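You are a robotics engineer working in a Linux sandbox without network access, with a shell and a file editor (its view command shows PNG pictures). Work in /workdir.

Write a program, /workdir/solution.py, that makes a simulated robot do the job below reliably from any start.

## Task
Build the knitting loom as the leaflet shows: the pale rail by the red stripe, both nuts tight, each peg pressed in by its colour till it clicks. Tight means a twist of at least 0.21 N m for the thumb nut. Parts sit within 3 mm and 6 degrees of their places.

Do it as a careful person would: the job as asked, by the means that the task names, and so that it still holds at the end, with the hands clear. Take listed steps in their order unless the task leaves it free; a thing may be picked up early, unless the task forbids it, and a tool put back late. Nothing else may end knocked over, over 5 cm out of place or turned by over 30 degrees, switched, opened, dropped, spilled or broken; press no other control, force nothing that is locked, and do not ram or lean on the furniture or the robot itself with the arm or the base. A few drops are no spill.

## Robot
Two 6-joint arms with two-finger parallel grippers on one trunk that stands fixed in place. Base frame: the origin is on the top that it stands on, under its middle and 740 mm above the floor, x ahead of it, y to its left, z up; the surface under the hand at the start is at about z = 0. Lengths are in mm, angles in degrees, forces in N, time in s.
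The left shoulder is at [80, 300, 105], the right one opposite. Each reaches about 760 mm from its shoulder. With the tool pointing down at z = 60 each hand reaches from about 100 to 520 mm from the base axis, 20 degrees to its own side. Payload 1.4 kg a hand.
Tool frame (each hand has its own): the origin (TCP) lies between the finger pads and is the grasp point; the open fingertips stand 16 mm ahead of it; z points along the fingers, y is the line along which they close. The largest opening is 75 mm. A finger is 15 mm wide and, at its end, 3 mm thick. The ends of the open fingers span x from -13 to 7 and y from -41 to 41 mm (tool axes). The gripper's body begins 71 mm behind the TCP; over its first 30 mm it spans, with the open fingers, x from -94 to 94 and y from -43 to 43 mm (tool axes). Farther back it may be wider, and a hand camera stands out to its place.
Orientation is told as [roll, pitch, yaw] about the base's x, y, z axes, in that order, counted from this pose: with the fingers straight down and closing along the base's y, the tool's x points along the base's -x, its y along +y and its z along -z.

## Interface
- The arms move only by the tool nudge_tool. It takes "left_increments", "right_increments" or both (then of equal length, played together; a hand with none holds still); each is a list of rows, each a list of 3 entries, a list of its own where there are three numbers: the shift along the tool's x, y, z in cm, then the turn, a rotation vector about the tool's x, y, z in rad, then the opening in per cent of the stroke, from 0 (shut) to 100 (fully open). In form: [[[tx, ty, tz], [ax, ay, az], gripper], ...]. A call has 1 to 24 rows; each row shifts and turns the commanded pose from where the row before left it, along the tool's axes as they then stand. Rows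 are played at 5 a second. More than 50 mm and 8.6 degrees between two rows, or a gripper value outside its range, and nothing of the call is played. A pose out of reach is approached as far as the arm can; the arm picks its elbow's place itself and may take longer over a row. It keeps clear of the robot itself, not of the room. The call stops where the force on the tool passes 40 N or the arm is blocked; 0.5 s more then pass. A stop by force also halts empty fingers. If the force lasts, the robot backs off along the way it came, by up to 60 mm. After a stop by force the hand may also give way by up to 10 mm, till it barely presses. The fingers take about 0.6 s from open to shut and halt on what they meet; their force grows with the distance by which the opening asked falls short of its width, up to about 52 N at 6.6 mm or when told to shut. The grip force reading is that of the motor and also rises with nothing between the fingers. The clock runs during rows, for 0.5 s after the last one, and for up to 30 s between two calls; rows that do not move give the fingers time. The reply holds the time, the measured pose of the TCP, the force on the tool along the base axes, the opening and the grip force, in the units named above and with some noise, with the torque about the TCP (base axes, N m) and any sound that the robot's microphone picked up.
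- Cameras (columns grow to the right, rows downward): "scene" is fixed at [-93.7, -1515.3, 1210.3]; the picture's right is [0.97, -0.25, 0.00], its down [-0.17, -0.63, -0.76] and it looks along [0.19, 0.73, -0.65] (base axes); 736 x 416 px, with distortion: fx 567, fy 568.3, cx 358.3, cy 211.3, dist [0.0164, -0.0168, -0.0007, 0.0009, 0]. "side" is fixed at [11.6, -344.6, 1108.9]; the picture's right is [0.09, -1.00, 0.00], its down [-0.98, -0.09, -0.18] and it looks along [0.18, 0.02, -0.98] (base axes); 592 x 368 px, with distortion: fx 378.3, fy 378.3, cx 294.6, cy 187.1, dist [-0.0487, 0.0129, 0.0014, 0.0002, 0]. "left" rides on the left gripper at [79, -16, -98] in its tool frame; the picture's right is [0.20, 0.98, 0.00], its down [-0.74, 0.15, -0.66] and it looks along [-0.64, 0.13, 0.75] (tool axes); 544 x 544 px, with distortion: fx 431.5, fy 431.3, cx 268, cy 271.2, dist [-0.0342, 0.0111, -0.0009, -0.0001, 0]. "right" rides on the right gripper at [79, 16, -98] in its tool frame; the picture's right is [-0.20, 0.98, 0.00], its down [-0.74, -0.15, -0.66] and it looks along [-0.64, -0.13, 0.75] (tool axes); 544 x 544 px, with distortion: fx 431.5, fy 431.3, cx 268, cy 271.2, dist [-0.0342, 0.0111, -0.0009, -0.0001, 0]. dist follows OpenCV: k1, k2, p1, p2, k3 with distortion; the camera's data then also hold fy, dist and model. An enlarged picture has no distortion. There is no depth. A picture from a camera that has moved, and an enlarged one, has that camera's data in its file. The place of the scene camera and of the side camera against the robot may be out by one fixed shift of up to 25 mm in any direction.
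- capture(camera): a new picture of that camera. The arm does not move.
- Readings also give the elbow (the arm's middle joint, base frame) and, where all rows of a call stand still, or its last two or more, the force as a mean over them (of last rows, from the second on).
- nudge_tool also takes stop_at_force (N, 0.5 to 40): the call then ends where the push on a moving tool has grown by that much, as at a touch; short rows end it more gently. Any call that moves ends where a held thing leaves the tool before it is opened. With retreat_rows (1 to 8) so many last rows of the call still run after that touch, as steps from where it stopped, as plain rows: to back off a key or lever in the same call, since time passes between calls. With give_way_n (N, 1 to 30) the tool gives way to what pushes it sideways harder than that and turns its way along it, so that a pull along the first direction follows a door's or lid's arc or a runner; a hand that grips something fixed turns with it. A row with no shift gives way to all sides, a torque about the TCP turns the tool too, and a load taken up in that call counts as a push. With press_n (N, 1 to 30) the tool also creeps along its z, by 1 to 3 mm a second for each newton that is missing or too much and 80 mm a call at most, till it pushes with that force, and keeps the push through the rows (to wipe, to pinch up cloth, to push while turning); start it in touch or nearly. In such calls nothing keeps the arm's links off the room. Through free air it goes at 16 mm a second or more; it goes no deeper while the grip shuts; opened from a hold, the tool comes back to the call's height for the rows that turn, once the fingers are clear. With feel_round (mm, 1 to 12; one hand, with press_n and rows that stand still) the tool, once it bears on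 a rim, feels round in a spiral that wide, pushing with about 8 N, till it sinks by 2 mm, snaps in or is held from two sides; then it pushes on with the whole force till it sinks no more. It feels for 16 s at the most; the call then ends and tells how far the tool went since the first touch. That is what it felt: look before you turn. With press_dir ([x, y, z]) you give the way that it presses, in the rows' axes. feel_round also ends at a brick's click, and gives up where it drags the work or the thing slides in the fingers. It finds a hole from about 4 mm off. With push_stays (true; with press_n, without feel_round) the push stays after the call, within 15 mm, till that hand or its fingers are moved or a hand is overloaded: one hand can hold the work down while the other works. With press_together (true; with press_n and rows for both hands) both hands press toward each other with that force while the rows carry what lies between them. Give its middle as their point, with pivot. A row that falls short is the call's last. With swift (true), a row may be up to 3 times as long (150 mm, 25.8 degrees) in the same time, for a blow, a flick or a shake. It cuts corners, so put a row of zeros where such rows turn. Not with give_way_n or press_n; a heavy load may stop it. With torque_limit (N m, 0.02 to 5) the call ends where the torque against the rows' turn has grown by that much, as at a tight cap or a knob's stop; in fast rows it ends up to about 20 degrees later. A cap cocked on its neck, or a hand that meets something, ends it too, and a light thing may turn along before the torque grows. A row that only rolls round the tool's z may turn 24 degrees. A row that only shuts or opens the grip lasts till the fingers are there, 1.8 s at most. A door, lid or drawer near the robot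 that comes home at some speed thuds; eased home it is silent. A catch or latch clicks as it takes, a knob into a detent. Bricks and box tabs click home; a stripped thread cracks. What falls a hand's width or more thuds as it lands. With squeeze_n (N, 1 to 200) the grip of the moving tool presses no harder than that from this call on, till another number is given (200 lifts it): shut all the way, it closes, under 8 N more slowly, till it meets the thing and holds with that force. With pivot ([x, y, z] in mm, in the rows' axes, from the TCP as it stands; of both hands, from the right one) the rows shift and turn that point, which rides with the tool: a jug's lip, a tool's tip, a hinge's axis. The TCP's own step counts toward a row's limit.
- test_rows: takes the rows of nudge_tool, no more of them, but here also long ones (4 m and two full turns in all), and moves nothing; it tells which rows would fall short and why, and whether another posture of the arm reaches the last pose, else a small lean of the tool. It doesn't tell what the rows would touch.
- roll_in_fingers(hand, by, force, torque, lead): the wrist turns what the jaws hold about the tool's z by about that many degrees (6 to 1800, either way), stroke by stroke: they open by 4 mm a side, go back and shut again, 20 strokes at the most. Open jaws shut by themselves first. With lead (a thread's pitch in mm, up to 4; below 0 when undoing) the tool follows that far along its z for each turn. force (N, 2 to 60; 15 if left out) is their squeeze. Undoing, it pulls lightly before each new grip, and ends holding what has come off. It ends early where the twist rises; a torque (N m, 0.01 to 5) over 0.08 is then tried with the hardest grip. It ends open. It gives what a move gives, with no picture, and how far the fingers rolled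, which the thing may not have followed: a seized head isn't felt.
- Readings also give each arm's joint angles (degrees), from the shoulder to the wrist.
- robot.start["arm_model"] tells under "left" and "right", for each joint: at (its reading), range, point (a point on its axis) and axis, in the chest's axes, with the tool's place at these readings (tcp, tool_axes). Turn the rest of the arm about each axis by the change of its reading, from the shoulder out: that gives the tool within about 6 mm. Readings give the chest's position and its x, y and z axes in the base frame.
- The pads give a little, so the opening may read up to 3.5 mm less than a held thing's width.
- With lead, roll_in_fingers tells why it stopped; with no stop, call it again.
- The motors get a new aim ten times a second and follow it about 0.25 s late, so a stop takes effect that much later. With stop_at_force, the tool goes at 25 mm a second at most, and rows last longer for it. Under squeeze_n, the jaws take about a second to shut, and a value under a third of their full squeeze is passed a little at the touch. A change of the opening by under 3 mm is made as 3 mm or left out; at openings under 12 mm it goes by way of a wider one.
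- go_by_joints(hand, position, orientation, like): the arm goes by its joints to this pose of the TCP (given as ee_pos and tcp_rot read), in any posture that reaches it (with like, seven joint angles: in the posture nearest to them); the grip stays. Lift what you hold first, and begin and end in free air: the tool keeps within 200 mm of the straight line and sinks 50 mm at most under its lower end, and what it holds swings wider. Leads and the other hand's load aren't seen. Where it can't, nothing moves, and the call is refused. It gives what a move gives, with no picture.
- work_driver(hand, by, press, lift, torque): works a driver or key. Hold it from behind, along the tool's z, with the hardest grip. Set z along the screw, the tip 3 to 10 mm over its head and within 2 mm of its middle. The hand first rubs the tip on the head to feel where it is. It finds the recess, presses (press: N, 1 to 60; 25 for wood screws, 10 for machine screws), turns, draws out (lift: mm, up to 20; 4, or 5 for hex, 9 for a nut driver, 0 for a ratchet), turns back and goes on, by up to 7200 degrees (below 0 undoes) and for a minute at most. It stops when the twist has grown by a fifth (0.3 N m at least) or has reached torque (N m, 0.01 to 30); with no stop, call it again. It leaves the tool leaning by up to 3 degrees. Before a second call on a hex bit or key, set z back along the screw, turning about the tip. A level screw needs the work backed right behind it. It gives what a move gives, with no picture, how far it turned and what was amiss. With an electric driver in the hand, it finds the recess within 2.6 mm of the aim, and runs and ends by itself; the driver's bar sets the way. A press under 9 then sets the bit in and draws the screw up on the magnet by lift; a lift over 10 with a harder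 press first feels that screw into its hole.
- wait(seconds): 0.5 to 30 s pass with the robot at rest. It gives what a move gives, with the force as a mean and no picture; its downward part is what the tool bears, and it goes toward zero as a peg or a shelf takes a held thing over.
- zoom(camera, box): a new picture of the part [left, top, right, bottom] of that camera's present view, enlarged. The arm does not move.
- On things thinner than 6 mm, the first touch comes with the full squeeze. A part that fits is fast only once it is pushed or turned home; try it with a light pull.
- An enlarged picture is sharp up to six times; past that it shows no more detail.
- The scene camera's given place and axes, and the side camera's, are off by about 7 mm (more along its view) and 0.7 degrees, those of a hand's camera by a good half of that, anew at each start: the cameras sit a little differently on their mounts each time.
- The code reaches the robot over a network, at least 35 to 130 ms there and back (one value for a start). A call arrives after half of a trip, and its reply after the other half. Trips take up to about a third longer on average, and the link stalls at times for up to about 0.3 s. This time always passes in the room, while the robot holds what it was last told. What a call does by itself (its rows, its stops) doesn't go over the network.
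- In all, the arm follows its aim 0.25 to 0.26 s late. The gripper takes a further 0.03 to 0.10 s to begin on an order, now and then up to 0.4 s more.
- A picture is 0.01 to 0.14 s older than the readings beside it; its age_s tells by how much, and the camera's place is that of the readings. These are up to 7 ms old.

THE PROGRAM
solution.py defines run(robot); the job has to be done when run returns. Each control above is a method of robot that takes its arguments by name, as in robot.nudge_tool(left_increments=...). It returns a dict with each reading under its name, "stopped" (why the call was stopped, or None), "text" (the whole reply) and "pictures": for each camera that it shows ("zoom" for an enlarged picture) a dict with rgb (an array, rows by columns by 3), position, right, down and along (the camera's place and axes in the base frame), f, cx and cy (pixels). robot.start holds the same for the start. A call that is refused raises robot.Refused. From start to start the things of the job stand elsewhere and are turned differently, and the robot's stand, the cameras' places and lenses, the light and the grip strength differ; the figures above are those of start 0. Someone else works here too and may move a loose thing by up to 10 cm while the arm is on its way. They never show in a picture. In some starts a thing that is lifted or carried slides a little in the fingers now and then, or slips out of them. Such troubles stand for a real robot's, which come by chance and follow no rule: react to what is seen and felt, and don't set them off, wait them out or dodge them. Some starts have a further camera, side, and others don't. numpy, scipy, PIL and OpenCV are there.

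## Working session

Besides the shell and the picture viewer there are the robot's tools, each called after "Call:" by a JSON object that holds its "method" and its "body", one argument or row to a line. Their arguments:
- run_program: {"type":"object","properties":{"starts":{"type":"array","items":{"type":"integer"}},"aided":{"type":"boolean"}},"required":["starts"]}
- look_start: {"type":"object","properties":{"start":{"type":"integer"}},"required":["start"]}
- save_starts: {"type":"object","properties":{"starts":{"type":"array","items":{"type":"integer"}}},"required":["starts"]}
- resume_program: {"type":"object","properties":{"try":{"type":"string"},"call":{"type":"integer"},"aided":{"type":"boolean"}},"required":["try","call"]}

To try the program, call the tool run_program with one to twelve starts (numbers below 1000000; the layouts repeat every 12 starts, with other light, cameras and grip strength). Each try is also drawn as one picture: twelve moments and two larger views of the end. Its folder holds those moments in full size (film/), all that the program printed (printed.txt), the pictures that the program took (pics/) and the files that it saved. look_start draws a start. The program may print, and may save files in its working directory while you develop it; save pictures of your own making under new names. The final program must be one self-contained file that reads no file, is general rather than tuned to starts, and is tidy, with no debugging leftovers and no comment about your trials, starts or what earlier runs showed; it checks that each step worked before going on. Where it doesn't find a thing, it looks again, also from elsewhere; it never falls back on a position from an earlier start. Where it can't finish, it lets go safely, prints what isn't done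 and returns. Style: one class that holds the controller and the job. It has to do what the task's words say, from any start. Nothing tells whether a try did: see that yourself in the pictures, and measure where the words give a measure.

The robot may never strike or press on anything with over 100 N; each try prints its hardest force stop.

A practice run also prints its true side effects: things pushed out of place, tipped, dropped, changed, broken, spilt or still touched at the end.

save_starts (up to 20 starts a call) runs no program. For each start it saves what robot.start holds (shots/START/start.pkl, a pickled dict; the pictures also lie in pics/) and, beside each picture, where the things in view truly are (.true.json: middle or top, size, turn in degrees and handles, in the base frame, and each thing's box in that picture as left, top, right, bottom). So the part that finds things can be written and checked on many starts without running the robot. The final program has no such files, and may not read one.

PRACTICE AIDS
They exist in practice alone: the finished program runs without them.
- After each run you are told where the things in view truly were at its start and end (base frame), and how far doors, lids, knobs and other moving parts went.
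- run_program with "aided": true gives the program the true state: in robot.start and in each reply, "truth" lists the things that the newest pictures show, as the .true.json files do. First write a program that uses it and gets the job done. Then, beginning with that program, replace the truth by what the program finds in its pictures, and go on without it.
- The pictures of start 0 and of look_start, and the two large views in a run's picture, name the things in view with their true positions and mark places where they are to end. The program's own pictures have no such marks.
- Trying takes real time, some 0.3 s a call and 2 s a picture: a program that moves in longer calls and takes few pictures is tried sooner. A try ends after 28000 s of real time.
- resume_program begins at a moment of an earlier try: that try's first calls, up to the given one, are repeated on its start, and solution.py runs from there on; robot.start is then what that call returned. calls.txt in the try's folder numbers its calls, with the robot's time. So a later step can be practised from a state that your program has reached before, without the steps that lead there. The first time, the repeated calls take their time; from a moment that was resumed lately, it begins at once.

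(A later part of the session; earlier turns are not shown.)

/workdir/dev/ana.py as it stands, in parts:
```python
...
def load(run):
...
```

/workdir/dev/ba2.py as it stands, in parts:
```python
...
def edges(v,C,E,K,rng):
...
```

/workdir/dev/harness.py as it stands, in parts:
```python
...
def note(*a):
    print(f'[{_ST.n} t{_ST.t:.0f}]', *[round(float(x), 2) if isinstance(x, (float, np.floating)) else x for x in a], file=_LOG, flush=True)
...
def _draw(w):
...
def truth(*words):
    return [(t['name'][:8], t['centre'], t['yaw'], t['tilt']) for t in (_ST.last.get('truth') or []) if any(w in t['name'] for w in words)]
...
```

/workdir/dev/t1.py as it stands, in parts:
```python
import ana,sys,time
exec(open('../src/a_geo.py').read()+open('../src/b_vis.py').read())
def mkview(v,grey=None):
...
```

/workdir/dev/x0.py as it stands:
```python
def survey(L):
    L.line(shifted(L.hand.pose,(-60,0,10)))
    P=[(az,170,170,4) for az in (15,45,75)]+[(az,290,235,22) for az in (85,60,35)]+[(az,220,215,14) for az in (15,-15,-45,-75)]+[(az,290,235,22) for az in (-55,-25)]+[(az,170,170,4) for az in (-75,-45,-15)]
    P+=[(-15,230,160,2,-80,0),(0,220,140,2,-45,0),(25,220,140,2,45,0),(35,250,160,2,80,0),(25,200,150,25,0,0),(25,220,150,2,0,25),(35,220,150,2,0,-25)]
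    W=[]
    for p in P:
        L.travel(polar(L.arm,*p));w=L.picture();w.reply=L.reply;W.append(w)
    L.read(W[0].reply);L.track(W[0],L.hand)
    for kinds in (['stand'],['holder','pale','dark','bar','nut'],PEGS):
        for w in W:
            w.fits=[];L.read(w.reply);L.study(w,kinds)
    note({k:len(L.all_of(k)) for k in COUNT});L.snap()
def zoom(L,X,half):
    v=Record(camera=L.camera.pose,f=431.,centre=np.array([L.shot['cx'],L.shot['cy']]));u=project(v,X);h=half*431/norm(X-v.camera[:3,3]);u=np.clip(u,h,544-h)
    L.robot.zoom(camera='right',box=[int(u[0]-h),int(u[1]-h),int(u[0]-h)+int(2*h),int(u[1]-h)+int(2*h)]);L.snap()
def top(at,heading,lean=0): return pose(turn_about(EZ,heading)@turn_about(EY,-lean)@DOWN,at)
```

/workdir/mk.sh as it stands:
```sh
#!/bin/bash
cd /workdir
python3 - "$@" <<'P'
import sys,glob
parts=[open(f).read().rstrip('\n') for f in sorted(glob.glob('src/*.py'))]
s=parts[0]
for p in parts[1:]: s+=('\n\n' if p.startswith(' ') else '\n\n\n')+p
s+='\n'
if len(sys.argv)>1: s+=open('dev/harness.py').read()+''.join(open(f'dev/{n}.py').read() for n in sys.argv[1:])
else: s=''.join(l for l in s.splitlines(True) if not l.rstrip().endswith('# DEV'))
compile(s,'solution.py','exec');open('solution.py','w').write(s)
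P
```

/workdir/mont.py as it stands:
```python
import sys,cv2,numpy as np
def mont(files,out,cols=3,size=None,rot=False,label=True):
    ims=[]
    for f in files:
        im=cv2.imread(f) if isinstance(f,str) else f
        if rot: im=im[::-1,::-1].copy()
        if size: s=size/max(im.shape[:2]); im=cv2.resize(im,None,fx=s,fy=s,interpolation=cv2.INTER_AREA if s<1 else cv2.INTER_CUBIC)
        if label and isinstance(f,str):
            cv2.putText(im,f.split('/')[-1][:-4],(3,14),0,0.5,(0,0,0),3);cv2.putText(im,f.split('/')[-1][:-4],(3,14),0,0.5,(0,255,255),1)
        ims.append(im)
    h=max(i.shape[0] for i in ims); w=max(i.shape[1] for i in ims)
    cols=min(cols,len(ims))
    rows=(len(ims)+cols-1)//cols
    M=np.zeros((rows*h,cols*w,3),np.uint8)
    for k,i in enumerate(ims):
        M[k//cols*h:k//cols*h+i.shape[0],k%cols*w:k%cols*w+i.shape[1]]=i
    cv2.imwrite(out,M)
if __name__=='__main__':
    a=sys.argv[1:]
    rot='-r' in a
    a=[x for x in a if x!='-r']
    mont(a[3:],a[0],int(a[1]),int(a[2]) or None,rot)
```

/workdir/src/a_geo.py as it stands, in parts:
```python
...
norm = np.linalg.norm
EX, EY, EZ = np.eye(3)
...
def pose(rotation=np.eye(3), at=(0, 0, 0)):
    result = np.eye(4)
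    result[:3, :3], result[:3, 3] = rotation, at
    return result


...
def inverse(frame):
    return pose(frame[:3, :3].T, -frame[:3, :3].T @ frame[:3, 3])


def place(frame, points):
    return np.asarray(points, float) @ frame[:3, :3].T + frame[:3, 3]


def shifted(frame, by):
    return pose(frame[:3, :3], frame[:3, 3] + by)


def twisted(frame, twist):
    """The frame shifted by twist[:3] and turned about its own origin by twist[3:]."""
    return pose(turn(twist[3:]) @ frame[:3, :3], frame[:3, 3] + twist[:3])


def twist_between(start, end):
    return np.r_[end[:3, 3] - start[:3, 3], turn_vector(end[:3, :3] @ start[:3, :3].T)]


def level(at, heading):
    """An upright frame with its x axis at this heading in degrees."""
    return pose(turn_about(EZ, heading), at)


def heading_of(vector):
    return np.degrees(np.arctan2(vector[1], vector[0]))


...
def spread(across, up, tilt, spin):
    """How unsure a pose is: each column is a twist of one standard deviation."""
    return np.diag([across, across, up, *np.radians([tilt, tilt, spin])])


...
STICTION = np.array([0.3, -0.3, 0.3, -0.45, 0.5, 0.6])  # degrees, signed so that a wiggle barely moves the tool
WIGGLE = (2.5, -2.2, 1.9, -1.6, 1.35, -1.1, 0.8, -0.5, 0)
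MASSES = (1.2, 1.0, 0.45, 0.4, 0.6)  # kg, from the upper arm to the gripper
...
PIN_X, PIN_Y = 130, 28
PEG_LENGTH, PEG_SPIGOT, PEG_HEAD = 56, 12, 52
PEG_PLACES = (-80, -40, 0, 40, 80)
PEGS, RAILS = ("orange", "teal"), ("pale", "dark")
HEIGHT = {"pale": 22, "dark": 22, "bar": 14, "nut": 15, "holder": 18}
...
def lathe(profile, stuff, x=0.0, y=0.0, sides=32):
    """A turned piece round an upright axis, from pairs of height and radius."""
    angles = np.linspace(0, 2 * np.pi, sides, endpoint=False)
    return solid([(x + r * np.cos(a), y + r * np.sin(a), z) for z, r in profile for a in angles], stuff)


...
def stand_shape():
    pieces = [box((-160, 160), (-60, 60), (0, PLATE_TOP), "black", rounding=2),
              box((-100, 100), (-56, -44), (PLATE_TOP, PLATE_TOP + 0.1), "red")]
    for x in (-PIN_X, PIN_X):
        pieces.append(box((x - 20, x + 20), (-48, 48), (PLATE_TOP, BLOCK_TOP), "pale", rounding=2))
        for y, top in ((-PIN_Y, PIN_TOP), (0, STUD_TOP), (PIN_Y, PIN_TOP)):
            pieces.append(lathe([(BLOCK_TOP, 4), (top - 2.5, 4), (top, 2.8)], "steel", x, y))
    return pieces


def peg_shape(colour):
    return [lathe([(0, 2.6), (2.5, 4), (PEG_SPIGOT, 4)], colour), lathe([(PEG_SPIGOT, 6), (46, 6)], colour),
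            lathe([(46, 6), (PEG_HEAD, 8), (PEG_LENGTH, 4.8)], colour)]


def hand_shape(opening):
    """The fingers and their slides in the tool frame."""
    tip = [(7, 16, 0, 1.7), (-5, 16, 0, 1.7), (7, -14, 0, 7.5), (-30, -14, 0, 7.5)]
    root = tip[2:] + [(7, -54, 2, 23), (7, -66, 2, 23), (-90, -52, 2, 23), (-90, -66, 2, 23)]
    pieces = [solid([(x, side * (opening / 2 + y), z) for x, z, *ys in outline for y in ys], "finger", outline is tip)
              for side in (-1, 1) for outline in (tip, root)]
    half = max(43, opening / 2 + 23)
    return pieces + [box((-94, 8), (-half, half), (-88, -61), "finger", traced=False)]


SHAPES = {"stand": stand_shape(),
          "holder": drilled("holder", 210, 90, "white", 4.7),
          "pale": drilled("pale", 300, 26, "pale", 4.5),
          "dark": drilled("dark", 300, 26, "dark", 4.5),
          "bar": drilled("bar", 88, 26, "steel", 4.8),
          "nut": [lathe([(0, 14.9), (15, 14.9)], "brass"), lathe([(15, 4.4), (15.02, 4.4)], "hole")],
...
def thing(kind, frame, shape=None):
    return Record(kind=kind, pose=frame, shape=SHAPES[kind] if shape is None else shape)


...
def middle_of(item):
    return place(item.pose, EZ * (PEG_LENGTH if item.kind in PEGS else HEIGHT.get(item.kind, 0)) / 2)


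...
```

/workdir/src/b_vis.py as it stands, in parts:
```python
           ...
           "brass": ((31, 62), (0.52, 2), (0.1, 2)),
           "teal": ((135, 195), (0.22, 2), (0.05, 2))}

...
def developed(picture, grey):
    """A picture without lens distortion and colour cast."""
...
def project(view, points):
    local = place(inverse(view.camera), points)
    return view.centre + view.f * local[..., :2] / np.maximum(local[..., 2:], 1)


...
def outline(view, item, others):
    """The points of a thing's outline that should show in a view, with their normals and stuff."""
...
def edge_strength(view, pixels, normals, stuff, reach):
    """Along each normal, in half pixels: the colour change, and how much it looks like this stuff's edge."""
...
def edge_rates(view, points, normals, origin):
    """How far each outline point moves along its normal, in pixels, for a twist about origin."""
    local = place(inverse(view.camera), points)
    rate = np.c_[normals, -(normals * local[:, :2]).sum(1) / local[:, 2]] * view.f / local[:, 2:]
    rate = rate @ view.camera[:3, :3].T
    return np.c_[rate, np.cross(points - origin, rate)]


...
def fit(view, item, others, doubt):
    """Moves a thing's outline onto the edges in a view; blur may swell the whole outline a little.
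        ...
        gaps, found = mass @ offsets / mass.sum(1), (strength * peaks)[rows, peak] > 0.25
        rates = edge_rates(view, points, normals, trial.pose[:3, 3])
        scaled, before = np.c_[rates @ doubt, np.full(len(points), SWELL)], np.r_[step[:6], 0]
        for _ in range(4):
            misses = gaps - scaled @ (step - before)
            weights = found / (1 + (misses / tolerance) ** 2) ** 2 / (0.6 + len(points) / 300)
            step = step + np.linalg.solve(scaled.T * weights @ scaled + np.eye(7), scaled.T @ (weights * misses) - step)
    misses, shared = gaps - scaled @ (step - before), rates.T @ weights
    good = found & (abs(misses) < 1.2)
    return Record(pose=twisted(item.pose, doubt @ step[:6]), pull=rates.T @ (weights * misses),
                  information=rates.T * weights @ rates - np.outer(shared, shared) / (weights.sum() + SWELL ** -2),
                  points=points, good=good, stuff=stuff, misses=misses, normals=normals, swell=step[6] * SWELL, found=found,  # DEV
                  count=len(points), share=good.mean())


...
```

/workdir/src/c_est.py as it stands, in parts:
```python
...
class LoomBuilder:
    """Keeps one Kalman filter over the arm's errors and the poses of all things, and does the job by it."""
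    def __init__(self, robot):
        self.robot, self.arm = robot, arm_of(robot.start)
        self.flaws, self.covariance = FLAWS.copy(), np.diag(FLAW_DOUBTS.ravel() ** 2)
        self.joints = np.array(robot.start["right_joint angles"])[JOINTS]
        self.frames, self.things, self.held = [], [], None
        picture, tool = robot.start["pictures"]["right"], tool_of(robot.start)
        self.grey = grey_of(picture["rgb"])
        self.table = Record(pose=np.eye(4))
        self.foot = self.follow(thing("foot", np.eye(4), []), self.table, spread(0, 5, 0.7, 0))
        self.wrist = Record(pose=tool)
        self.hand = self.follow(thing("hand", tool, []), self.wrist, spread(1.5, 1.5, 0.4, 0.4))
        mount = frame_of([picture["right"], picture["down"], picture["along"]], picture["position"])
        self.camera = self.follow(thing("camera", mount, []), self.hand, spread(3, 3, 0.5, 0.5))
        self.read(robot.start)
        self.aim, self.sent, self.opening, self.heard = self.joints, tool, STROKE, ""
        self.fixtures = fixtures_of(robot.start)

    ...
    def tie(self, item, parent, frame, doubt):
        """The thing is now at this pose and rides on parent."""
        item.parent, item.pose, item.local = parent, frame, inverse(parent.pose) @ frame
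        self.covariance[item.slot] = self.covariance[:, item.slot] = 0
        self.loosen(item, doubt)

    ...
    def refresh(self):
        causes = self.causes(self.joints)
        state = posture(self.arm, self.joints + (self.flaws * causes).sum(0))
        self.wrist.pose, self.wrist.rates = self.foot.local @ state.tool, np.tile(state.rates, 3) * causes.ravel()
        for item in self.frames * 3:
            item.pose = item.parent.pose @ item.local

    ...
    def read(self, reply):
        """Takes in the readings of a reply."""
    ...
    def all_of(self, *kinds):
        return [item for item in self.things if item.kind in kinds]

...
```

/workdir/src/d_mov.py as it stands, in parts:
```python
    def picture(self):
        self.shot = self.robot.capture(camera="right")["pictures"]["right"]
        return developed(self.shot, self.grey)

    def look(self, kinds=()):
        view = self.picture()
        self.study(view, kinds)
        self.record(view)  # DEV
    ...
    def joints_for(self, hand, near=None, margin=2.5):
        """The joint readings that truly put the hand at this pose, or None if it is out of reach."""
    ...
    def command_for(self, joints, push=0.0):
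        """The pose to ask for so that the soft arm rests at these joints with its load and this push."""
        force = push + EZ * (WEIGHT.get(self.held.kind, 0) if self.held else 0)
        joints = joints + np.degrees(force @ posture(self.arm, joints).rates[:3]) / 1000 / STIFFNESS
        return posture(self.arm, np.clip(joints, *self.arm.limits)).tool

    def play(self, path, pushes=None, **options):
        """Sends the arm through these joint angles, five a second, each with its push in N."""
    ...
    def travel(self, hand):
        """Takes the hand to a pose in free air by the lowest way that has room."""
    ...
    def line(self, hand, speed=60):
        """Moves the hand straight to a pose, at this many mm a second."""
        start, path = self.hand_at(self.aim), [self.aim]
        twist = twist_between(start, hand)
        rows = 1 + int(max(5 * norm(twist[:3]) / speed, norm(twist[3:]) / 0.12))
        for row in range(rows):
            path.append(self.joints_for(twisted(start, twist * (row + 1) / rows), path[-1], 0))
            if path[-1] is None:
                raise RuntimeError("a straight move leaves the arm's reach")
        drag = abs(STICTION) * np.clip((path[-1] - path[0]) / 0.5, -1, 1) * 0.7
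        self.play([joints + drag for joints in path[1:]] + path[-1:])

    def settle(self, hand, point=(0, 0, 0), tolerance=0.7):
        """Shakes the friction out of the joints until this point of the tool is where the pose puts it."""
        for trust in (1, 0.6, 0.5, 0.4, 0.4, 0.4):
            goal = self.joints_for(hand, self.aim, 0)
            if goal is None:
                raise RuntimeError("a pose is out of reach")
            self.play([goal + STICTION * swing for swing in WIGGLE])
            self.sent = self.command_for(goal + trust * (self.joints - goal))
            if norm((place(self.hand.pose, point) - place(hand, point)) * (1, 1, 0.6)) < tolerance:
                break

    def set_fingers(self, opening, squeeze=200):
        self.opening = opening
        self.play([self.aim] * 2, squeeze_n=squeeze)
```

Call:
{"method": "run_program", "body": {
  "starts": [6,7],
  "aided": true
}}

```text
start 6: the program ran to its end; ended at 360 s after 203 calls; force stops 0; side effects: none; picture: runs/013_start6/film.png
truly, at the start (base frame, mm): knitting loom stand middle [268.0, -250.0, 41.0], turned -94.0 degrees; pale rail middle [384.0, -166.0, 11.0], turned -86.0 degrees; dark rail middle [461.0, -297.0, 11.0], turned -88.0 degrees; clamp bar middle [279.0, -21.0, 7.0], turned -169.0 degrees; clamp bar middle [131.0, -123.0, 7.0], turned 13.0 degrees; orange loom peg middle [102.0, -454.0, 7.0], turned -142.0 degrees; teal loom peg middle [386.0, -486.0, 7.0], turned 88.0 degrees; orange loom peg middle [196.0, -484.0, 7.0], turned -167.0 degrees; teal loom peg middle [288.0, -592.0, 34.0], turned 90.0 degrees; orange loom peg middle [181.0, -683.0, 7.0], turned -121.0 degrees; teal loom peg middle [160.0, -520.0, 7.0], turned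 95.0 degrees; orange loom peg middle [387.0, -375.0, 7.0], turned 108.0 degrees; teal loom peg middle [355.0, -743.0, 7.0], turned -73.0 degrees; orange loom peg middle [380.0, -589.0, 7.0], turned -63.0 degrees; teal loom peg middle [83.0, -592.0, 7.0], turned -65.0 degrees; thumb nut middle [130.0, 27.0, 8.0], turned 127.0 degrees
truly, at the end (base frame, mm): knitting loom stand middle [268.0, -250.0, 41.0], turned -94.0 degrees; pale rail middle [384.0, -166.0, 11.0], turned -86.0 degrees; dark rail middle [461.0, -297.0, 11.0], turned -88.0 degrees; clamp bar middle [279.0, -21.0, 7.0], turned -169.0 degrees; clamp bar middle [131.0, -123.0, 7.0], turned 13.0 degrees; orange loom peg middle [102.0, -454.0, 7.0], turned -142.0 degrees; teal loom peg middle [386.0, -486.0, 7.0], turned 88.0 degrees; orange loom peg middle [196.0, -484.0, 7.0], turned -167.0 degrees; teal loom peg middle [288.0, -592.0, 34.0], turned 90.0 degrees; orange loom peg middle [181.0, -683.0, 7.0], turned -121.0 degrees; teal loom peg middle [160.0, -520.0, 7.0], turned 95.0 degrees; orange loom peg middle [387.0, -375.0, 7.0], turned 108.0 degrees; teal loom peg middle [355.0, -743.0, 7.0], turned -73.0 degrees; orange loom peg middle [380.0, -589.0, 7.0], turned -63.0 degrees; teal loom peg middle [83.0, -592.0, 7.0], turned -65.0 degrees; thumb nut middle [130.0, 27.0, 8.0], turned 127.0 degrees

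start 7: the program ran to its end; ended at 297 s after 181 calls; force stops 0; side effects: none; picture: runs/013_start7/film.png
truly, at the start (base frame, mm): knitting loom stand middle [261.0, -265.0, 41.0], turned -87.0 degrees; pale rail middle [379.0, -235.0, 11.0], turned -90.0 degrees; dark rail middle [435.0, -232.0, 11.0], turned -86.0 degrees; clamp bar middle [429.0, -15.0, 7.0], turned 158.0 degrees; clamp bar middle [185.0, -42.0, 7.0], turned -75.0 degrees; orange loom peg middle [243.0, -466.0, 34.0], turned 90.0 degrees; teal loom peg middle [347.0, -523.0, 7.0], turned -46.0 degrees; orange loom peg middle [68.0, -472.0, 7.0], turned -87.0 degrees; teal loom peg middle [431.0, -510.0, 7.0], turned 172.0 degrees; orange loom peg middle [203.0, -707.0, 7.0], turned -130.0 degrees; teal loom peg middle [243.0, -550.0, 34.0], turned 90.0 degrees; orange loom peg middle [387.0, -453.0, 7.0], turned 169.0 degrees; teal loom peg middle [283.0, -726.0, 7.0], turned 93.0 degrees; orange loom peg middle [371.0, -607.0, 7.0], turned -67.0 degrees; teal loom peg middle [192.0, -558.0, 7.0], turned 83.0 degrees; thumb nut middle [270.0, 52.0, 8.0], turned -119.0 degrees
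truly, at the end (base frame, mm): knitting loom stand middle [261.0, -265.0, 41.0], turned -87.0 degrees; pale rail middle [379.0, -235.0, 11.0], turned -90.0 degrees; dark rail middle [435.0, -232.0, 11.0], turned -86.0 degrees; clamp bar middle [429.0, -15.0, 7.0], turned 158.0 degrees; clamp bar middle [185.0, -42.0, 7.0], turned -75.0 degrees; orange loom peg middle [243.0, -466.0, 34.0], turned 90.0 degrees; teal loom peg middle [347.0, -523.0, 7.0], turned -46.0 degrees; orange loom peg middle [68.0, -472.0, 7.0], turned -87.0 degrees; teal loom peg middle [431.0, -510.0, 7.0], turned 172.0 degrees; orange loom peg middle [203.0, -707.0, 7.0], turned -130.0 degrees; teal loom peg middle [243.0, -550.0, 34.0], turned 90.0 degrees; orange loom peg middle [387.0, -453.0, 7.0], turned 169.0 degrees; teal loom peg middle [283.0, -726.0, 7.0], turned 93.0 degrees; orange loom peg middle [371.0, -607.0, 7.0], turned -67.0 degrees; teal loom peg middle [192.0, -558.0, 7.0], turned 83.0 degrees; thumb nut middle [270.0, 52.0, 8.0], turned -119.0 degrees
```

```bash
cd /workdir && python3 - <<'E'
import pickle,numpy as np
np.set_printoptions(precision=2,suppress=True,linewidth=170)
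for s in (6,7):
    o=pickle.load(open(f'runs/013_start{s}/out.pk','rb'));print([e[2] for e in o])
    for m in range(5):
        E=np.array([e[3] for e in o if e[1]==m])
        print(m,'rad',E[:,:,12].mean(0),E[:,:,12].std(0),'tan rms',np.sqrt((E[:,1:,13]**2).mean()).round(2),'z',E[:,:,14].mean(0))
    for e in o:
        if e[0]<2 and e[1] in(0,1): print(e[:2],e[3][-1,1:4],e[3][:,7:10].T.ravel())
E
```

```text
[3, 1, 1, 1, 4, 1, 2, 6, 2, 3, 3, 2, 6, 5, 3, 3, 5, 4, 1, 3, 2, 4, 2, 6, 4]
0 rad [ 0.04 -0.96 -1.03 -1.43 -2.16] [0.34 0.97 0.67 0.69 0.8 ] tan rms 0.42 z [-0.05  0.83  1.52  1.48  1.41]
1 rad [ 0.14 -0.92 -1.1  -1.34 -1.46] [0.12 0.64 0.69 0.71 0.82] tan rms 0.85 z [ 0.05  0.08  0.08 -0.08 -0.22]
2 rad [ 0.3  -1.81 -1.4  -2.06 -1.79] [0.71 0.7  1.17 1.19 0.71] tan rms 0.67 z [ 0.53 -0.04  0.26  0.03  0.77]
3 rad [-0.23 -0.43 -0.94 -1.17 -1.8 ] [0.6  0.77 0.69 1.09 0.6 ] tan rms 0.49 z [0.07 0.57 0.7  0.46 0.25]
4 rad [ 0.14 -1.41 -1.36 -1.41 -2.05] [0.28 0.54 0.52 0.72 0.94] tan rms 0.49 z [ 0.13  0.08 -0.08  0.06  0.19]
(0, 0) [ 0.19  2.12 -2.31] [ 0.02 -0.11  0.01 -0.07 -0.19  0.11  0.1  -0.14 -0.11  0.14 -0.04  0.31  0.43  0.38  0.45]
(0, 1) [ 0.19  2.12 -2.31] [-0.26  0.31  0.28  0.27  0.25  0.31  0.   -0.11 -0.19 -0.16 -0.35  0.18  0.43  0.42  0.5 ]
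(1, 0) [ 0.08  2.16 -2.24] [ 0.03  0.11  0.07  0.12  0.05  0.11 -0.46 -0.54 -0.56 -0.43 -0.21  0.28  0.61  0.88  0.91]
(1, 1) [ 0.08  2.16 -2.24] [ 0.08  0.03  0.04  0.01  0.04 -0.19 -0.2  -0.16 -0.12 -0.18  0.14  0.21  0.25  0.24  0.17]
[3, 1, 3, 2, 1, 4, 1, 2, 1, 5, 2, 1, 4, 2, 2, 3, 2, 1, 2, 2, 1, 1, 2, 4, 3]
0 rad [-0.13 -1.8  -2.32 -2.36 -2.41] [0.31 0.56 0.65 0.59 0.7 ] tan rms 0.37 z [0.37 1.06 1.17 1.07 1.25]
1 rad [ 0.1  -1.87 -2.05 -2.09 -2.52] [0.29 0.85 0.46 0.35 0.63] tan rms 0.59 z [ 0.11 -0.06 -0.59 -0.55 -0.35]
2 rad [-0.26 -1.07 -1.53 -1.65 -1.3 ] [0.26 0.78 0.94 1.06 0.78] tan rms 0.38 z [0.01 0.4  0.42 0.74 0.48]
3 rad [-0.11 -1.64 -2.12 -1.7  -1.46] [0.21 0.91 0.47 0.59 0.63] tan rms 0.47 z [-0.13  0.02  0.31  0.12  0.58]
4 rad [-0.23 -1.48 -1.25 -2.   -2.17] [0.17 0.97 0.51 0.66 0.9 ] tan rms 0.43 z [0.13 0.36 0.54 0.13 0.25]
(0, 0) [ 0.19  2.12 -2.31] [-0.24 -0.24 -0.16 -0.15 -0.1   0.14  0.05  0.07  0.01  0.02 -0.    0.38  0.49  0.53  0.48]
(0, 1) [ 0.19  2.12 -2.31] [ 0.04  0.   -0.02 -0.01  0.27  0.03 -0.18  0.09  0.03 -0.17  0.03  0.37  0.23  0.27  0.4 ]
(1, 0) [ 0.08  2.15 -2.24] [-0.01 -0.01  0.03 -0.06 -0.01 -0.15 -0.34 -0.3   0.06 -0.13  0.2   0.59  0.7   0.44  0.47]
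(1, 1) [ 0.08  2.15 -2.24] [-0.08 -0.06 -0.09 -0.08 -0.23  0.1   0.    0.16  0.2   0.43 -0.19  0.29  0.27  0.31  0.23]
```

```bash
cd /workdir/dev && cat > off.py <<'E'
import os
os.environ['OMP_NUM_THREADS']='1';os.environ['OPENBLAS_NUM_THREADS']='1'
import sys,time,pickle,glob,json
sys.path.insert(0,'/workdir')
from mont import mont
exec(''.join(open(f).read()+'\n' for f in sorted(glob.glob('/workdir/src/*.py'))))
os.makedirs('/tmp/off',exist_ok=True);os.chdir('/tmp/off')
exec(open('/workdir/dev/harness.py').read())
cv2.setNumThreads(1)
def R(run): return glob.glob(f'/workdir/runs/{run}')[0]
def loadlog(run):
    log=pickle.load(open(R(run)+'/log.pkl','rb'))
    files=sorted([f for f in glob.glob(R(run)+'/pics/*.png') if not os.path.basename(f).startswith('000_')],key=lambda f:int(os.path.basename(f).split('_')[0]));i=0
    for n,k,r in log:
        for p in r['pictures'].values(): p['file']=files[i] if i<len(files) else None;i+=1
    return log
def state(run,n):
    L=LoomBuilder.__new__(LoomBuilder);L.__dict__=pickle.load(open(R(run)+f'/state_{n:04d}.pk','rb'))
    for t in L.things: t.shape=SHAPES[t.kind]
    return L
def viewat(L,log,n,read=True):
    p=dict(list(log[n-1][2]['pictures'].values())[0]);p['rgb']=cv2.imread(p['file'])[...,::-1].copy()
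    w=developed(p,L.grey);w.reply=[r for _,_,r in log[:n] if 'right_ee_pos' in r][-1]
    if read: L.read(w.reply)
    w.camera=L.camera.pose;return w
def show(ims,cols=3,size=None,name='a'): mont(ims,f'/workdir/v/{name}.png',cols,size)
E
cat > t4.py <<'E'
exec(open('/workdir/dev/off.py').read())
D=[];ims=[]
for run in ('011_start6','011_start9'):
    log=loadlog(run)
    for n in [i+1 for i,e in enumerate(log) if e[0]=='zoom']:
        L=state(run,n);w=viewat(L,log,n)
        p=min(L.all_of(*PEGS),key=lambda p:norm(project(w,middle_of(p))-np.array(w.rgb.shape[:2])/2))
        f=fit(w,p,[],spread(1,.3,.5,1));print(n,w.f,w.rgb.shape,f.count,f.share,f.swell)
        if f.share<.3: continue
        p.pose=f.pose;pts,nor,st=outline(w,p,[]);o,ch,s=edge_strength(w,project(w,pts),nor,st,10);g=o[(ch*s).argmax(1)]*norm(pts-w.camera[:3,3],axis=1)/w.f
        z=place(inverse(p.pose),pts)[:,2];D.append(np.c_[z,g]);L.trace(w,p,f);ims.append(_draw(w))
E=[-1,.01,1.5,2.6,5,11.9,12.1,25,44,46.5,48,50,51.9,52.1,54,55.9,57]
print(E)
for d in D: print(np.array([np.median(d[(d[:,0]>a)&(d[:,0]<=b),1]) if ((d[:,0]>a)&(d[:,0]<=b)).any() else 9 for a,b in zip(E,E[1:])]))
show(ims[:3],3,600)
E
python3 t4.py
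```

```text
48 1277.4 (544, 544, 3) 450 0.6577777777777778 0.3392537483521974
71 1424.7 (544, 544, 3) 374 0.713903743315508 0.7042573066018756
101 1434.2 (544, 544, 3) 371 0.7142857142857143 0.45363752197693624
48 1254.6 (544, 544, 3) 60 0.9666666666666667 0.4058010653856976
74 1215.0 (544, 544, 3) 462 0.6255411255411255 0.5691605899527801
97 1246.8 (544, 544, 3) 463 0.7861771058315334 0.436692219881394
[-1, 0.01, 1.5, 2.6, 5, 11.9, 12.1, 25, 44, 46.5, 48, 50, 51.9, 52.1, 54, 55.9, 57]
[ 0.    0.    0.   -0.13  0.07  0.13  0.26  0.27  0.28  0.38  0.63  0.35  0.1   0.48  0.21  0.07]
[ 0.11  0.22  0.14 -0.11 -0.04  0.27  0.14  0.19  0.31  0.62  0.92  0.64  0.25  0.5   0.31  0.12]
[ 0.04  0.14  0.04 -0.25 -0.07  0.21  0.14  0.07  0.19  0.4   0.77  0.46  0.06  0.56  0.22  0.06]
[0.07 0.   0.22 0.11 0.07 9.   9.   9.   9.   9.   9.   9.   9.   9.   9.   9.  ]
[ 0.07  0.07  0.16 -0.03  0.    0.07  0.13  0.27  0.28  0.35  0.63  0.25 -0.07  0.49  0.21  0.07]
[ 0.    0.07  0.13 -0.1  -0.13  0.07  0.07  0.13  0.28  0.49  0.77  0.35  0.    0.49  0.24  0.07]
```

View /workdir/v/a.png

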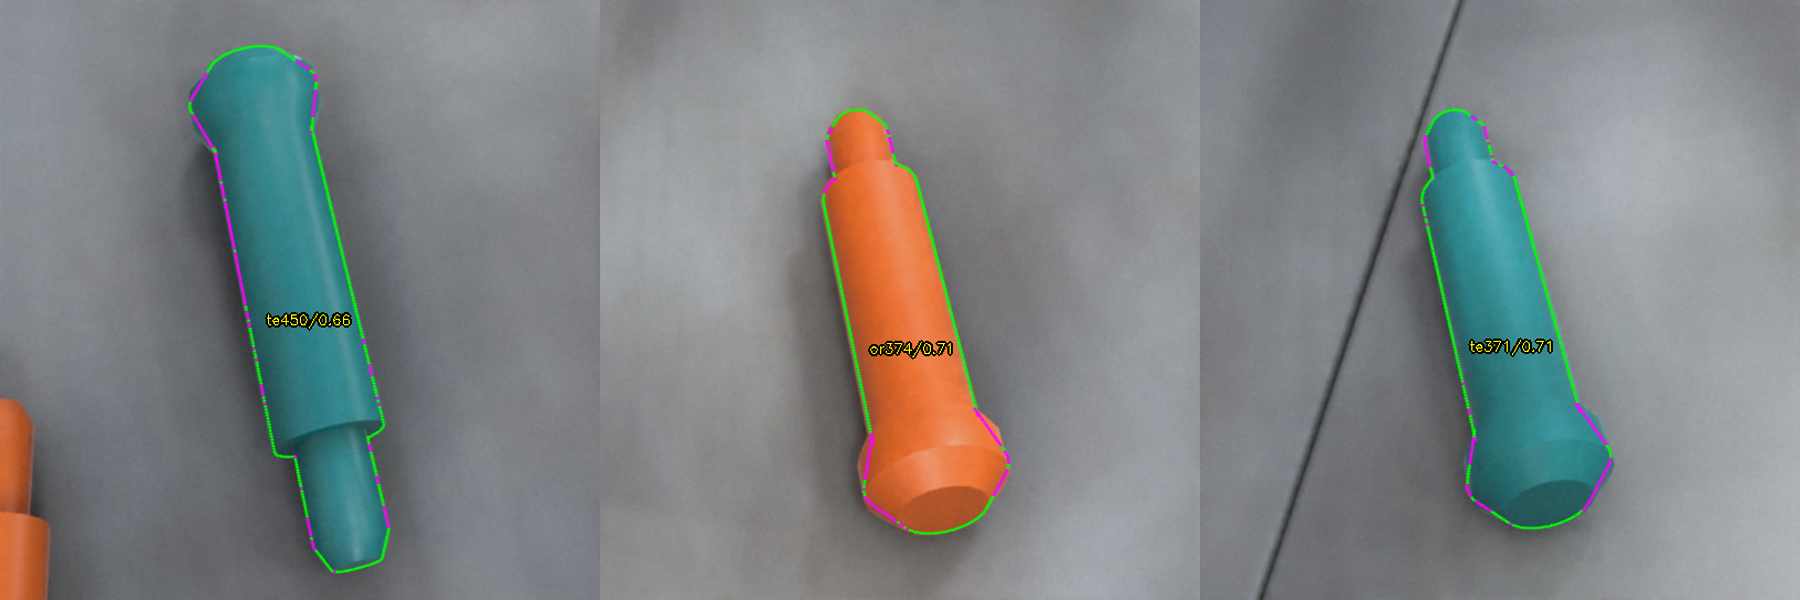

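```bash
cd /workdir/dev && cat > dims.py <<'E'
def refine(make,x0,data,reach=8,its=5,prior=0.5):
    """data: list of (view,item,others,doubt). Fits shape numbers and poses to edges."""
    x=np.array(x0,float);P=[d[1].pose.copy() for d in data];S=[np.zeros(6) for d in data];n=len(x)
    for it in range(its):
        A=[];b=[];shape=make(x);shapes=[make(x+e*.05) for e in np.eye(n)]
        for k,(w,item,others,doubt) in enumerate(data):
            t=thing(item.kind,twisted(P[k],doubt@S[k]),shape);pts,nor,st=outline(w,t,others);u=project(w,pts)
            o,ch,s=edge_strength(w,u,nor,st,reach if it<2 else 4);j=(ch*s).argmax(1);rows=np.arange(len(j))
            m=np.maximum(ch-.6*ch[rows,j,None],0)*(abs(o-o[j,None])<2)+1e-9;g=m@o/m.sum(1);ok=s[rows,j]>.3
            J=np.zeros((len(u),n+6*len(data)))
            def sd(piece):
                h=cv2.convexHull(project(w,place(t.pose,piece.points)).astype(np.float32));return np.array([cv2.pointPolygonTest(h,(float(a),float(c)),True) for a,c in u])
            D=np.array([sd(p) if p.traced else np.full(len(u),99.) for p in shape]);own=abs(D).argmin(0)
            for i in range(n):
                for pi in set(own):
                    if not np.allclose(shapes[i][pi].points.sum(0),shape[pi].points.sum(0)) or not np.allclose(shapes[i][pi].points.std(0),shape[pi].points.std(0)): J[own==pi,i]=((sd(shapes[i][pi])-D[pi])/.05)[own==pi]
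            J[:,n+6*k:n+6*k+6]=edge_rates(w,pts,nor,t.pose[:3,3])@doubt
            wt=ok/np.sqrt(1+(g/(3 if it<2 else 1))**2);A.append(J*wt[:,None]);b.append(g*wt)
        A=np.vstack(A);b=np.concatenate(b);pr=np.r_[np.ones(n)/np.array(prior)**2,np.ones(6*len(data))]*4
        d=np.linalg.solve(A.T@A+np.diag(pr),A.T@b-pr*np.r_[x-x0,np.concatenate(S)]);x+=d[:n]
        for k in range(len(S)): S[k]=S[k]+d[n+6*k:n+6*k+6]
    print(x,'rms',b.std().round(2));return x,S
E
cat > t4.py <<'E'
exec(open('/workdir/dev/off.py').read());exec(open('/workdir/dev/dims.py').read())
D=[]
for run in ('011_start6','011_start9'):
    log=loadlog(run)
    for n in [i+1 for i,e in enumerate(log) if e[0]=='zoom']:
        L=state(run,n);w=viewat(L,log,n)
        p=min(L.all_of(*PEGS),key=lambda p:norm(project(w,middle_of(p))-np.array(w.rgb.shape[:2])/2))
        f=fit(w,p,[],spread(1,.1,.2,1))
        if f.count>200: p.pose=f.pose;D.append((w,p,[],spread(2,.2,.2,2)))
def make(x):
    c='steel';return [lathe([(0,x[0]),(x[1],x[2]),(x[3],x[2])],c),lathe([(x[3],x[4]),(x[5],x[4])],c),lathe([(x[5],x[4]),(x[6],x[7]),(x[8],x[9]),(x[11],x[10])],c)]
refine(make,[2.6,2.5,4,12,6,46,49,8,53,8,5,56],D)
E
python3 t4.py
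```

```text
[ 2.78  1.93  3.96 11.76  6.17 45.59 48.99  7.93 52.8   7.94  4.84 55.92] rms 0.47
```

```bash
cd /workdir && python3 - <<'E'
a=open('src/a_geo.py').read()
i=a.index('def peg_shape');j=a.index('def hand_shape')
a=a[:i]+'''def peg_shape(colour):
    return [lathe([(0, 2.8), (2, 3.97), (PEG_SPIGOT, 3.97)], colour), lathe([(11.8, 6.17), (45.6, 6.17)], colour),
            lathe([(45.6, 6.17), (49, 7.94), (52.9, 7.94), (PEG_LENGTH, 4.8)], colour)]


'''+a[j:]
a=a.replace("56, 12, 52","56, 12, 51").replace("(top - 2.5, 4)","(top - 2, 4)")
a=a.replace("WIGGLE =","DRAG = np.array([0.15, 0.2, 0.22, 0.55, 0.35, 0.8])  # degrees by which a moving joint trails its command\nWIGGLE =")
open('src/a_geo.py','w').write(a)
b=open('src/b_vis.py').read()
b=b.replace('"teal": ((135, 195), (0.22, 2), (0.05, 2))','"teal": ((135, 200), (0.16, 2), (0.05, 2))')
b=b.replace("good = found & (abs(misses) < 1.2)","good = found & (abs(misses) < 1 + 0.2 * view.f / norm(points - view.camera[:3, 3], axis=1))")
open('src/b_vis.py','w').write(b)
d=open('src/d_mov.py').read()
d=d.replace('''        drag = abs(STICTION) * np.clip((path[-1] - path[0]) / 0.5, -1, 1) * 0.7
        self.play([joints + drag for joints in path[1:]] + path[-1:])
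''','''        self.lead = np.clip(self.lead + 3 * (path[-1] - path[0]) * DRAG, -DRAG, DRAG)
        self.play(path[1:])
''')
d=d.replace("joints = joints + np.degrees(force","joints = joints + self.lead + np.degrees(force")
d=d.replace('''        for trust in (1, 0.6''','''        self.lead = np.zeros(6)
        for trust in (1, 0.6''')
d=d.replace('''    def picture(self):
        self.shot = self.robot.capture(camera="right")["pictures"]["right"]
        return developed(self.shot, self.grey)

    def look(self, kinds=()):
        view = self.picture()
''','''    def picture(self, close=None):
        """A new picture of the hand's camera; with close, enlarged round that point."""
        if close is None:
            return developed(self.robot.capture(camera="right")["pictures"]["right"], self.grey)
        whole = self.robot.start["pictures"]["right"]
        middle = project(Record(camera=self.camera.pose, f=whole["f"], centre=(whole["cx"], whole["cy"])), close)
        middle = np.clip(middle, 110, np.array(whole["rgb"].shape[1::-1]) - 110).astype(int)
        reply = self.robot.zoom(camera="right", box=np.r_[middle - 110, middle + 110].tolist())
        return developed(reply["pictures"]["zoom"], self.grey)

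    def look(self, kinds=(), close=None):
        view = self.picture(close)
''')
d+='''
    def creep(self, hand):
        """A short straight move, after which the command makes up for what the moving joints missed."""
        before = self.aim
        self.line(hand, 20)
        moving = np.clip(abs(self.aim - before) / 0.5, 0, 1)
        self.sent = self.command_for(self.aim + 0.7 * moving * (self.joints - self.aim))
'''
open('src/d_mov.py','w').write(d)
c=open('src/c_est.py').read()
c=c.replace("        self.fixtures =","        self.lead = np.zeros(6)\n        self.fixtures =")
open('src/c_est.py','w').write(c)
x=open('dev/x0.py').read()
i=x.index('def zoom');j=x.index('def top')
open('dev/x0.py','w').write(x[:i]+x[j:]+'''
DEG=np.array([1,1,1,57.3,57.3,57.3])
def pick(L,item,local,w,squeeze=200):
    G=lambda z:shifted(item.pose@local,EZ*z)
    L.opening=75;L.travel(G(55));L.look();L.look(close=middle_of(item));L.snap();L.opening=w+12;L.travel(G(HEIGHT.get(item.kind,16)+6));L.settle(G(HEIGHT.get(item.kind,16)+6),tolerance=1.5);L.look();L.line(G(0),30)
    note('pick',item.kind,twist_between(G(0),L.hand.pose)*DEG)
    L.set_fingers(0,squeeze);L.held=item;L.tie(item,L.hand,item.pose,spread(1.5,.7,1,2));item.seat=None;L.line(shifted(L.hand.pose,EZ*30));L.look();note('width',L.width,L.reply['right_gripper_force'],item.seen,twist_between(inverse(local),item.local)*DEG)
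def put(L,item,parent,goal,entry,w):
    H=lambda z:shifted(parent.pose@goal,EZ*z)@inverse(item.local)
    off=lambda:twist_between(goal,inverse(parent.pose)@item.pose)*DEG
    L.travel(H(entry+25));L.look()
    for i in range(4):
        L.line(H(entry+10));L.settle(H(entry+10),item.local[:3,3],.8);L.look();L.look(close=item.pose[:3,3]);L.snap();note('hover',off())
        L.settle(H(entry+10),item.local[:3,3],.8)
        for z in (6,2.5): L.creep(H(entry+z));note(z,off())
        L.line(H(entry-4),15);note('in',off(),L.reply['right_force'])
        if off()[2]<entry-2.5 or item.kind=='nut': break
        L.look()
    return H,off
def leave(L,item,parent,goal,w):
    L.set_fingers(w+10);L.held=None;L.tie(item,parent,parent.pose@goal,spread(.5,1,.3,.3));L.line(shifted(L.hand.pose,EZ*35));L.set_fingers(75);L.look();note('left',item.seen,twist_between(goal,item.local)*DEG)
''')
E
cat > dev/x4.py <<'E'
def main(robot):
    L=LoomBuilder(robot);survey(L);stand=L.all_of('stand')[0];B=L.all_of('bar');N=sorted(L.all_of('nut'),key=lambda n:norm(n.pose[:2,3]-(160,-300)))
    for item,at,hd,entry in [(L.all_of('pale')[0],(0,-28,34),0,30),(L.all_of('dark')[0],(0,28,34),0,30),(B[0],(130,0,56),90,26),(B[1],(-130,0,56),90,26)]:
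        C=[]
        for a,b in product((0,180),(0,180)):
            local=top((0,0,19),a);goal=level(at,hd+b);Q=[L.joints_for(item.pose@local),L.joints_for(stand.pose@goal@local)]
            if all(q is not None for q in Q): C.append((max(abs(q[5]) for q in Q),local,goal))
        _,local,goal=min(C,key=lambda c:c[0])
        pick(L,item,local,26);H,off=put(L,item,stand,goal,entry,26);L.line(H(-2),25);note('down',off(),L.reply['right_force'],truth('rail','bar','stand'));leave(L,item,stand,goal,26)
    item=N[0];item.local=level(item.local[:3,3],0);L.refresh()
    local=top((0,0,19),heading_of(item.pose[:2,3]-(60,-300)));pick(L,item,local,30)
    at=(-130,0,70);goal=inverse(stand.pose)@top(place(stand.pose,at)+19*EZ,45)@inverse(local)
    H,off=put(L,item,stand,goal,12,30);L.look(close=item.pose[:3,3]);note(truth('nut'));L.snap()
    for i in range(3):
        r=L.robot.roll_in_fingers(hand='right',by=360,force=15,torque=0.3,lead=2);L.read(r);note(off(),r['right_torque'],r['right_force'],r['right_joint angles'],L.width);L.picture();note(truth('nut','stand'))
E
./mk.sh x0 x4
```

```text
(no output)
```

Call:
{"method": "run_program", "body": {
  "starts": [6,3],
  "aided": true
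}}

```text
start 6: the program ran to its end; ended at 501 s after 190 calls; force stops 0; side effects: none; picture: runs/014_start6/film.png
truly, at the start (base frame, mm): knitting loom stand middle [268.0, -250.0, 41.0], turned -94.0 degrees; pale rail middle [384.0, -166.0, 11.0], turned -86.0 degrees; dark rail middle [461.0, -297.0, 11.0], turned -88.0 degrees; clamp bar middle [279.0, -21.0, 7.0], turned -169.0 degrees; clamp bar middle [131.0, -123.0, 7.0], turned 13.0 degrees; orange loom peg middle [102.0, -454.0, 7.0], turned -142.0 degrees; teal loom peg middle [386.0, -486.0, 7.0], turned 88.0 degrees; orange loom peg middle [196.0, -484.0, 7.0], turned -167.0 degrees; teal loom peg middle [288.0, -592.0, 34.0], turned 90.0 degrees; orange loom peg middle [181.0, -683.0, 7.0], turned -121.0 degrees; teal loom peg middle [160.0, -520.0, 7.0], turned 95.0 degrees; orange loom peg middle [387.0, -375.0, 7.0], turned 108.0 degrees; teal loom peg middle [355.0, -743.0, 7.0], turned -73.0 degrees; orange loom peg middle [380.0, -589.0, 7.0], turned -63.0 degrees; teal loom peg middle [83.0, -592.0, 7.0], turned -65.0 degrees; thumb nut middle [130.0, 27.0, 8.0], turned 127.0 degrees
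truly, at the end (base frame, mm): knitting loom stand middle [268.0, -250.0, 41.0], turned -94.0 degrees; pale rail middle [240.0, -249.0, 45.0], turned -94.0 degrees; dark rail middle [296.0, -251.0, 45.0], turned 87.0 degrees; clamp bar middle [259.0, -379.0, 63.0], turned 87.0 degrees; clamp bar middle [275.0, -120.0, 63.0], turned -95.0 degrees; orange loom peg middle [102.0, -454.0, 7.0], turned -142.0 degrees; teal loom peg middle [386.0, -486.0, 7.0], turned 88.0 degrees; orange loom peg middle [196.0, -484.0, 7.0], turned -167.0 degrees; orange loom peg middle [181.0, -683.0, 7.0], turned -121.0 degrees; teal loom peg middle [160.0, -520.0, 7.0], turned 95.0 degrees; orange loom peg middle [387.0, -375.0, 7.0], turned 108.0 degrees; teal loom peg middle [355.0, -743.0, 7.0], turned -73.0 degrees; orange loom peg middle [380.0, -589.0, 7.0], turned -63.0 degrees; teal loom peg middle [83.0, -592.0, 7.0], turned -65.0 degrees; thumb nut middle [276.0, -120.0, 82.0], turned -100.0 degrees; thumb nut middle [283.0, 72.0, 8.0], turned -75.0 degrees

start 3: the program ran to its end; ended at 195 s after 132 calls; force stops 0; side effects: none; picture: runs/014_start3/film.png
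truly, at the start (base frame, mm): knitting loom stand middle [265.0, -253.0, 41.0], turned -89.0 degrees; pale rail middle [379.0, -322.0, 11.0], turned -92.0 degrees; dark rail middle [468.0, -142.0, 11.0], turned -95.0 degrees; clamp bar middle [401.0, -12.0, 7.0], turned 176.0 degrees; clamp bar middle [140.0, -76.0, 7.0], turned 57.0 degrees; orange loom peg middle [165.0, -389.0, 7.0], turned 78.0 degrees; teal loom peg middle [288.0, -508.0, 34.0], turned 90.0 degrees; orange loom peg middle [70.0, -432.0, 7.0], turned -34.0 degrees; teal loom peg middle [385.0, -538.0, 7.0], turned 30.0 degrees; orange loom peg middle [133.0, -735.0, 7.0], turned -95.0 degrees; teal loom peg middle [152.0, -530.0, 7.0], turned 131.0 degrees; orange loom peg middle [288.0, -466.0, 34.0], turned 90.0 degrees; teal loom peg middle [431.0, -602.0, 7.0], turned 127.0 degrees; orange loom peg middle [288.0, -550.0, 34.0], turned 90.0 degrees; teal loom peg middle [243.0, -592.0, 34.0], turned 90.0 degrees; thumb nut middle [244.0, 74.0, 8.0], turned 126.0 degrees
truly, at the end (base frame, mm): knitting loom stand middle [265.0, -253.0, 41.0], turned -89.0 degrees; pale rail middle [237.0, -253.0, 45.0], turned 91.0 degrees; dark rail middle [293.0, -253.0, 45.0], turned -89.0 degrees; clamp bar middle [401.0, -12.0, 7.0], turned 176.0 degrees; clamp bar middle [267.0, -382.0, 63.0], turned -89.0 degrees; orange loom peg middle [165.0, -389.0, 7.0], turned 78.0 degrees; teal loom peg middle [288.0, -508.0, 34.0], turned 90.0 degrees; orange loom peg middle [70.0, -432.0, 7.0], turned -34.0 degrees; teal loom peg middle [385.0, -538.0, 7.0], turned 30.0 degrees; orange loom peg middle [133.0, -735.0, 7.0], turned -95.0 degrees; teal loom peg middle [152.0, -530.0, 7.0], turned 131.0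 degrees; orange loom peg middle [288.0, -466.0, 34.0], turned 90.0 degrees; teal loom peg middle [431.0, -602.0, 7.0], turned 127.0 degrees; orange loom peg middle [288.0, -550.0, 34.0], turned 90.0 degrees; teal loom peg middle [243.0, -592.0, 34.0], turned 90.0 degrees; thumb nut middle [244.0, 74.0, 8.0], turned 126.0 degrees
robot))
         ~~~~^^^^^^^^^^^^^^^
  File "solution.py", line 1032, in main
    pick(L,item,local,26);H,off=put(L,item,stand,goal,entry,26);L.line(H(-2),25);note('down',off(),L.reply['right_force'],truth('rail','bar','stand'));leave(L,item,stand,goal,26)
    ~~~~^^^^^^^^^^^^^^^^^
  File "solution.py", line 1007, in pick
    L.opening=75;L.travel(G(55));L.look();L.look(close=middle_of(item));L.snap();L.opening=w+12;L.travel(G(HEIGHT.get(item.kind,16)+6));L.settle(G(HEIGHT.get(item.kind,16)+6),tolerance=1.5);L.look();L.line(G(0),30)
                 ~~~~~~~~^^^^^^^
  File "solution.py", line 895, in travel
    raise RuntimeError("a pose is out of reach")
RuntimeError: a pose is out of reach
```

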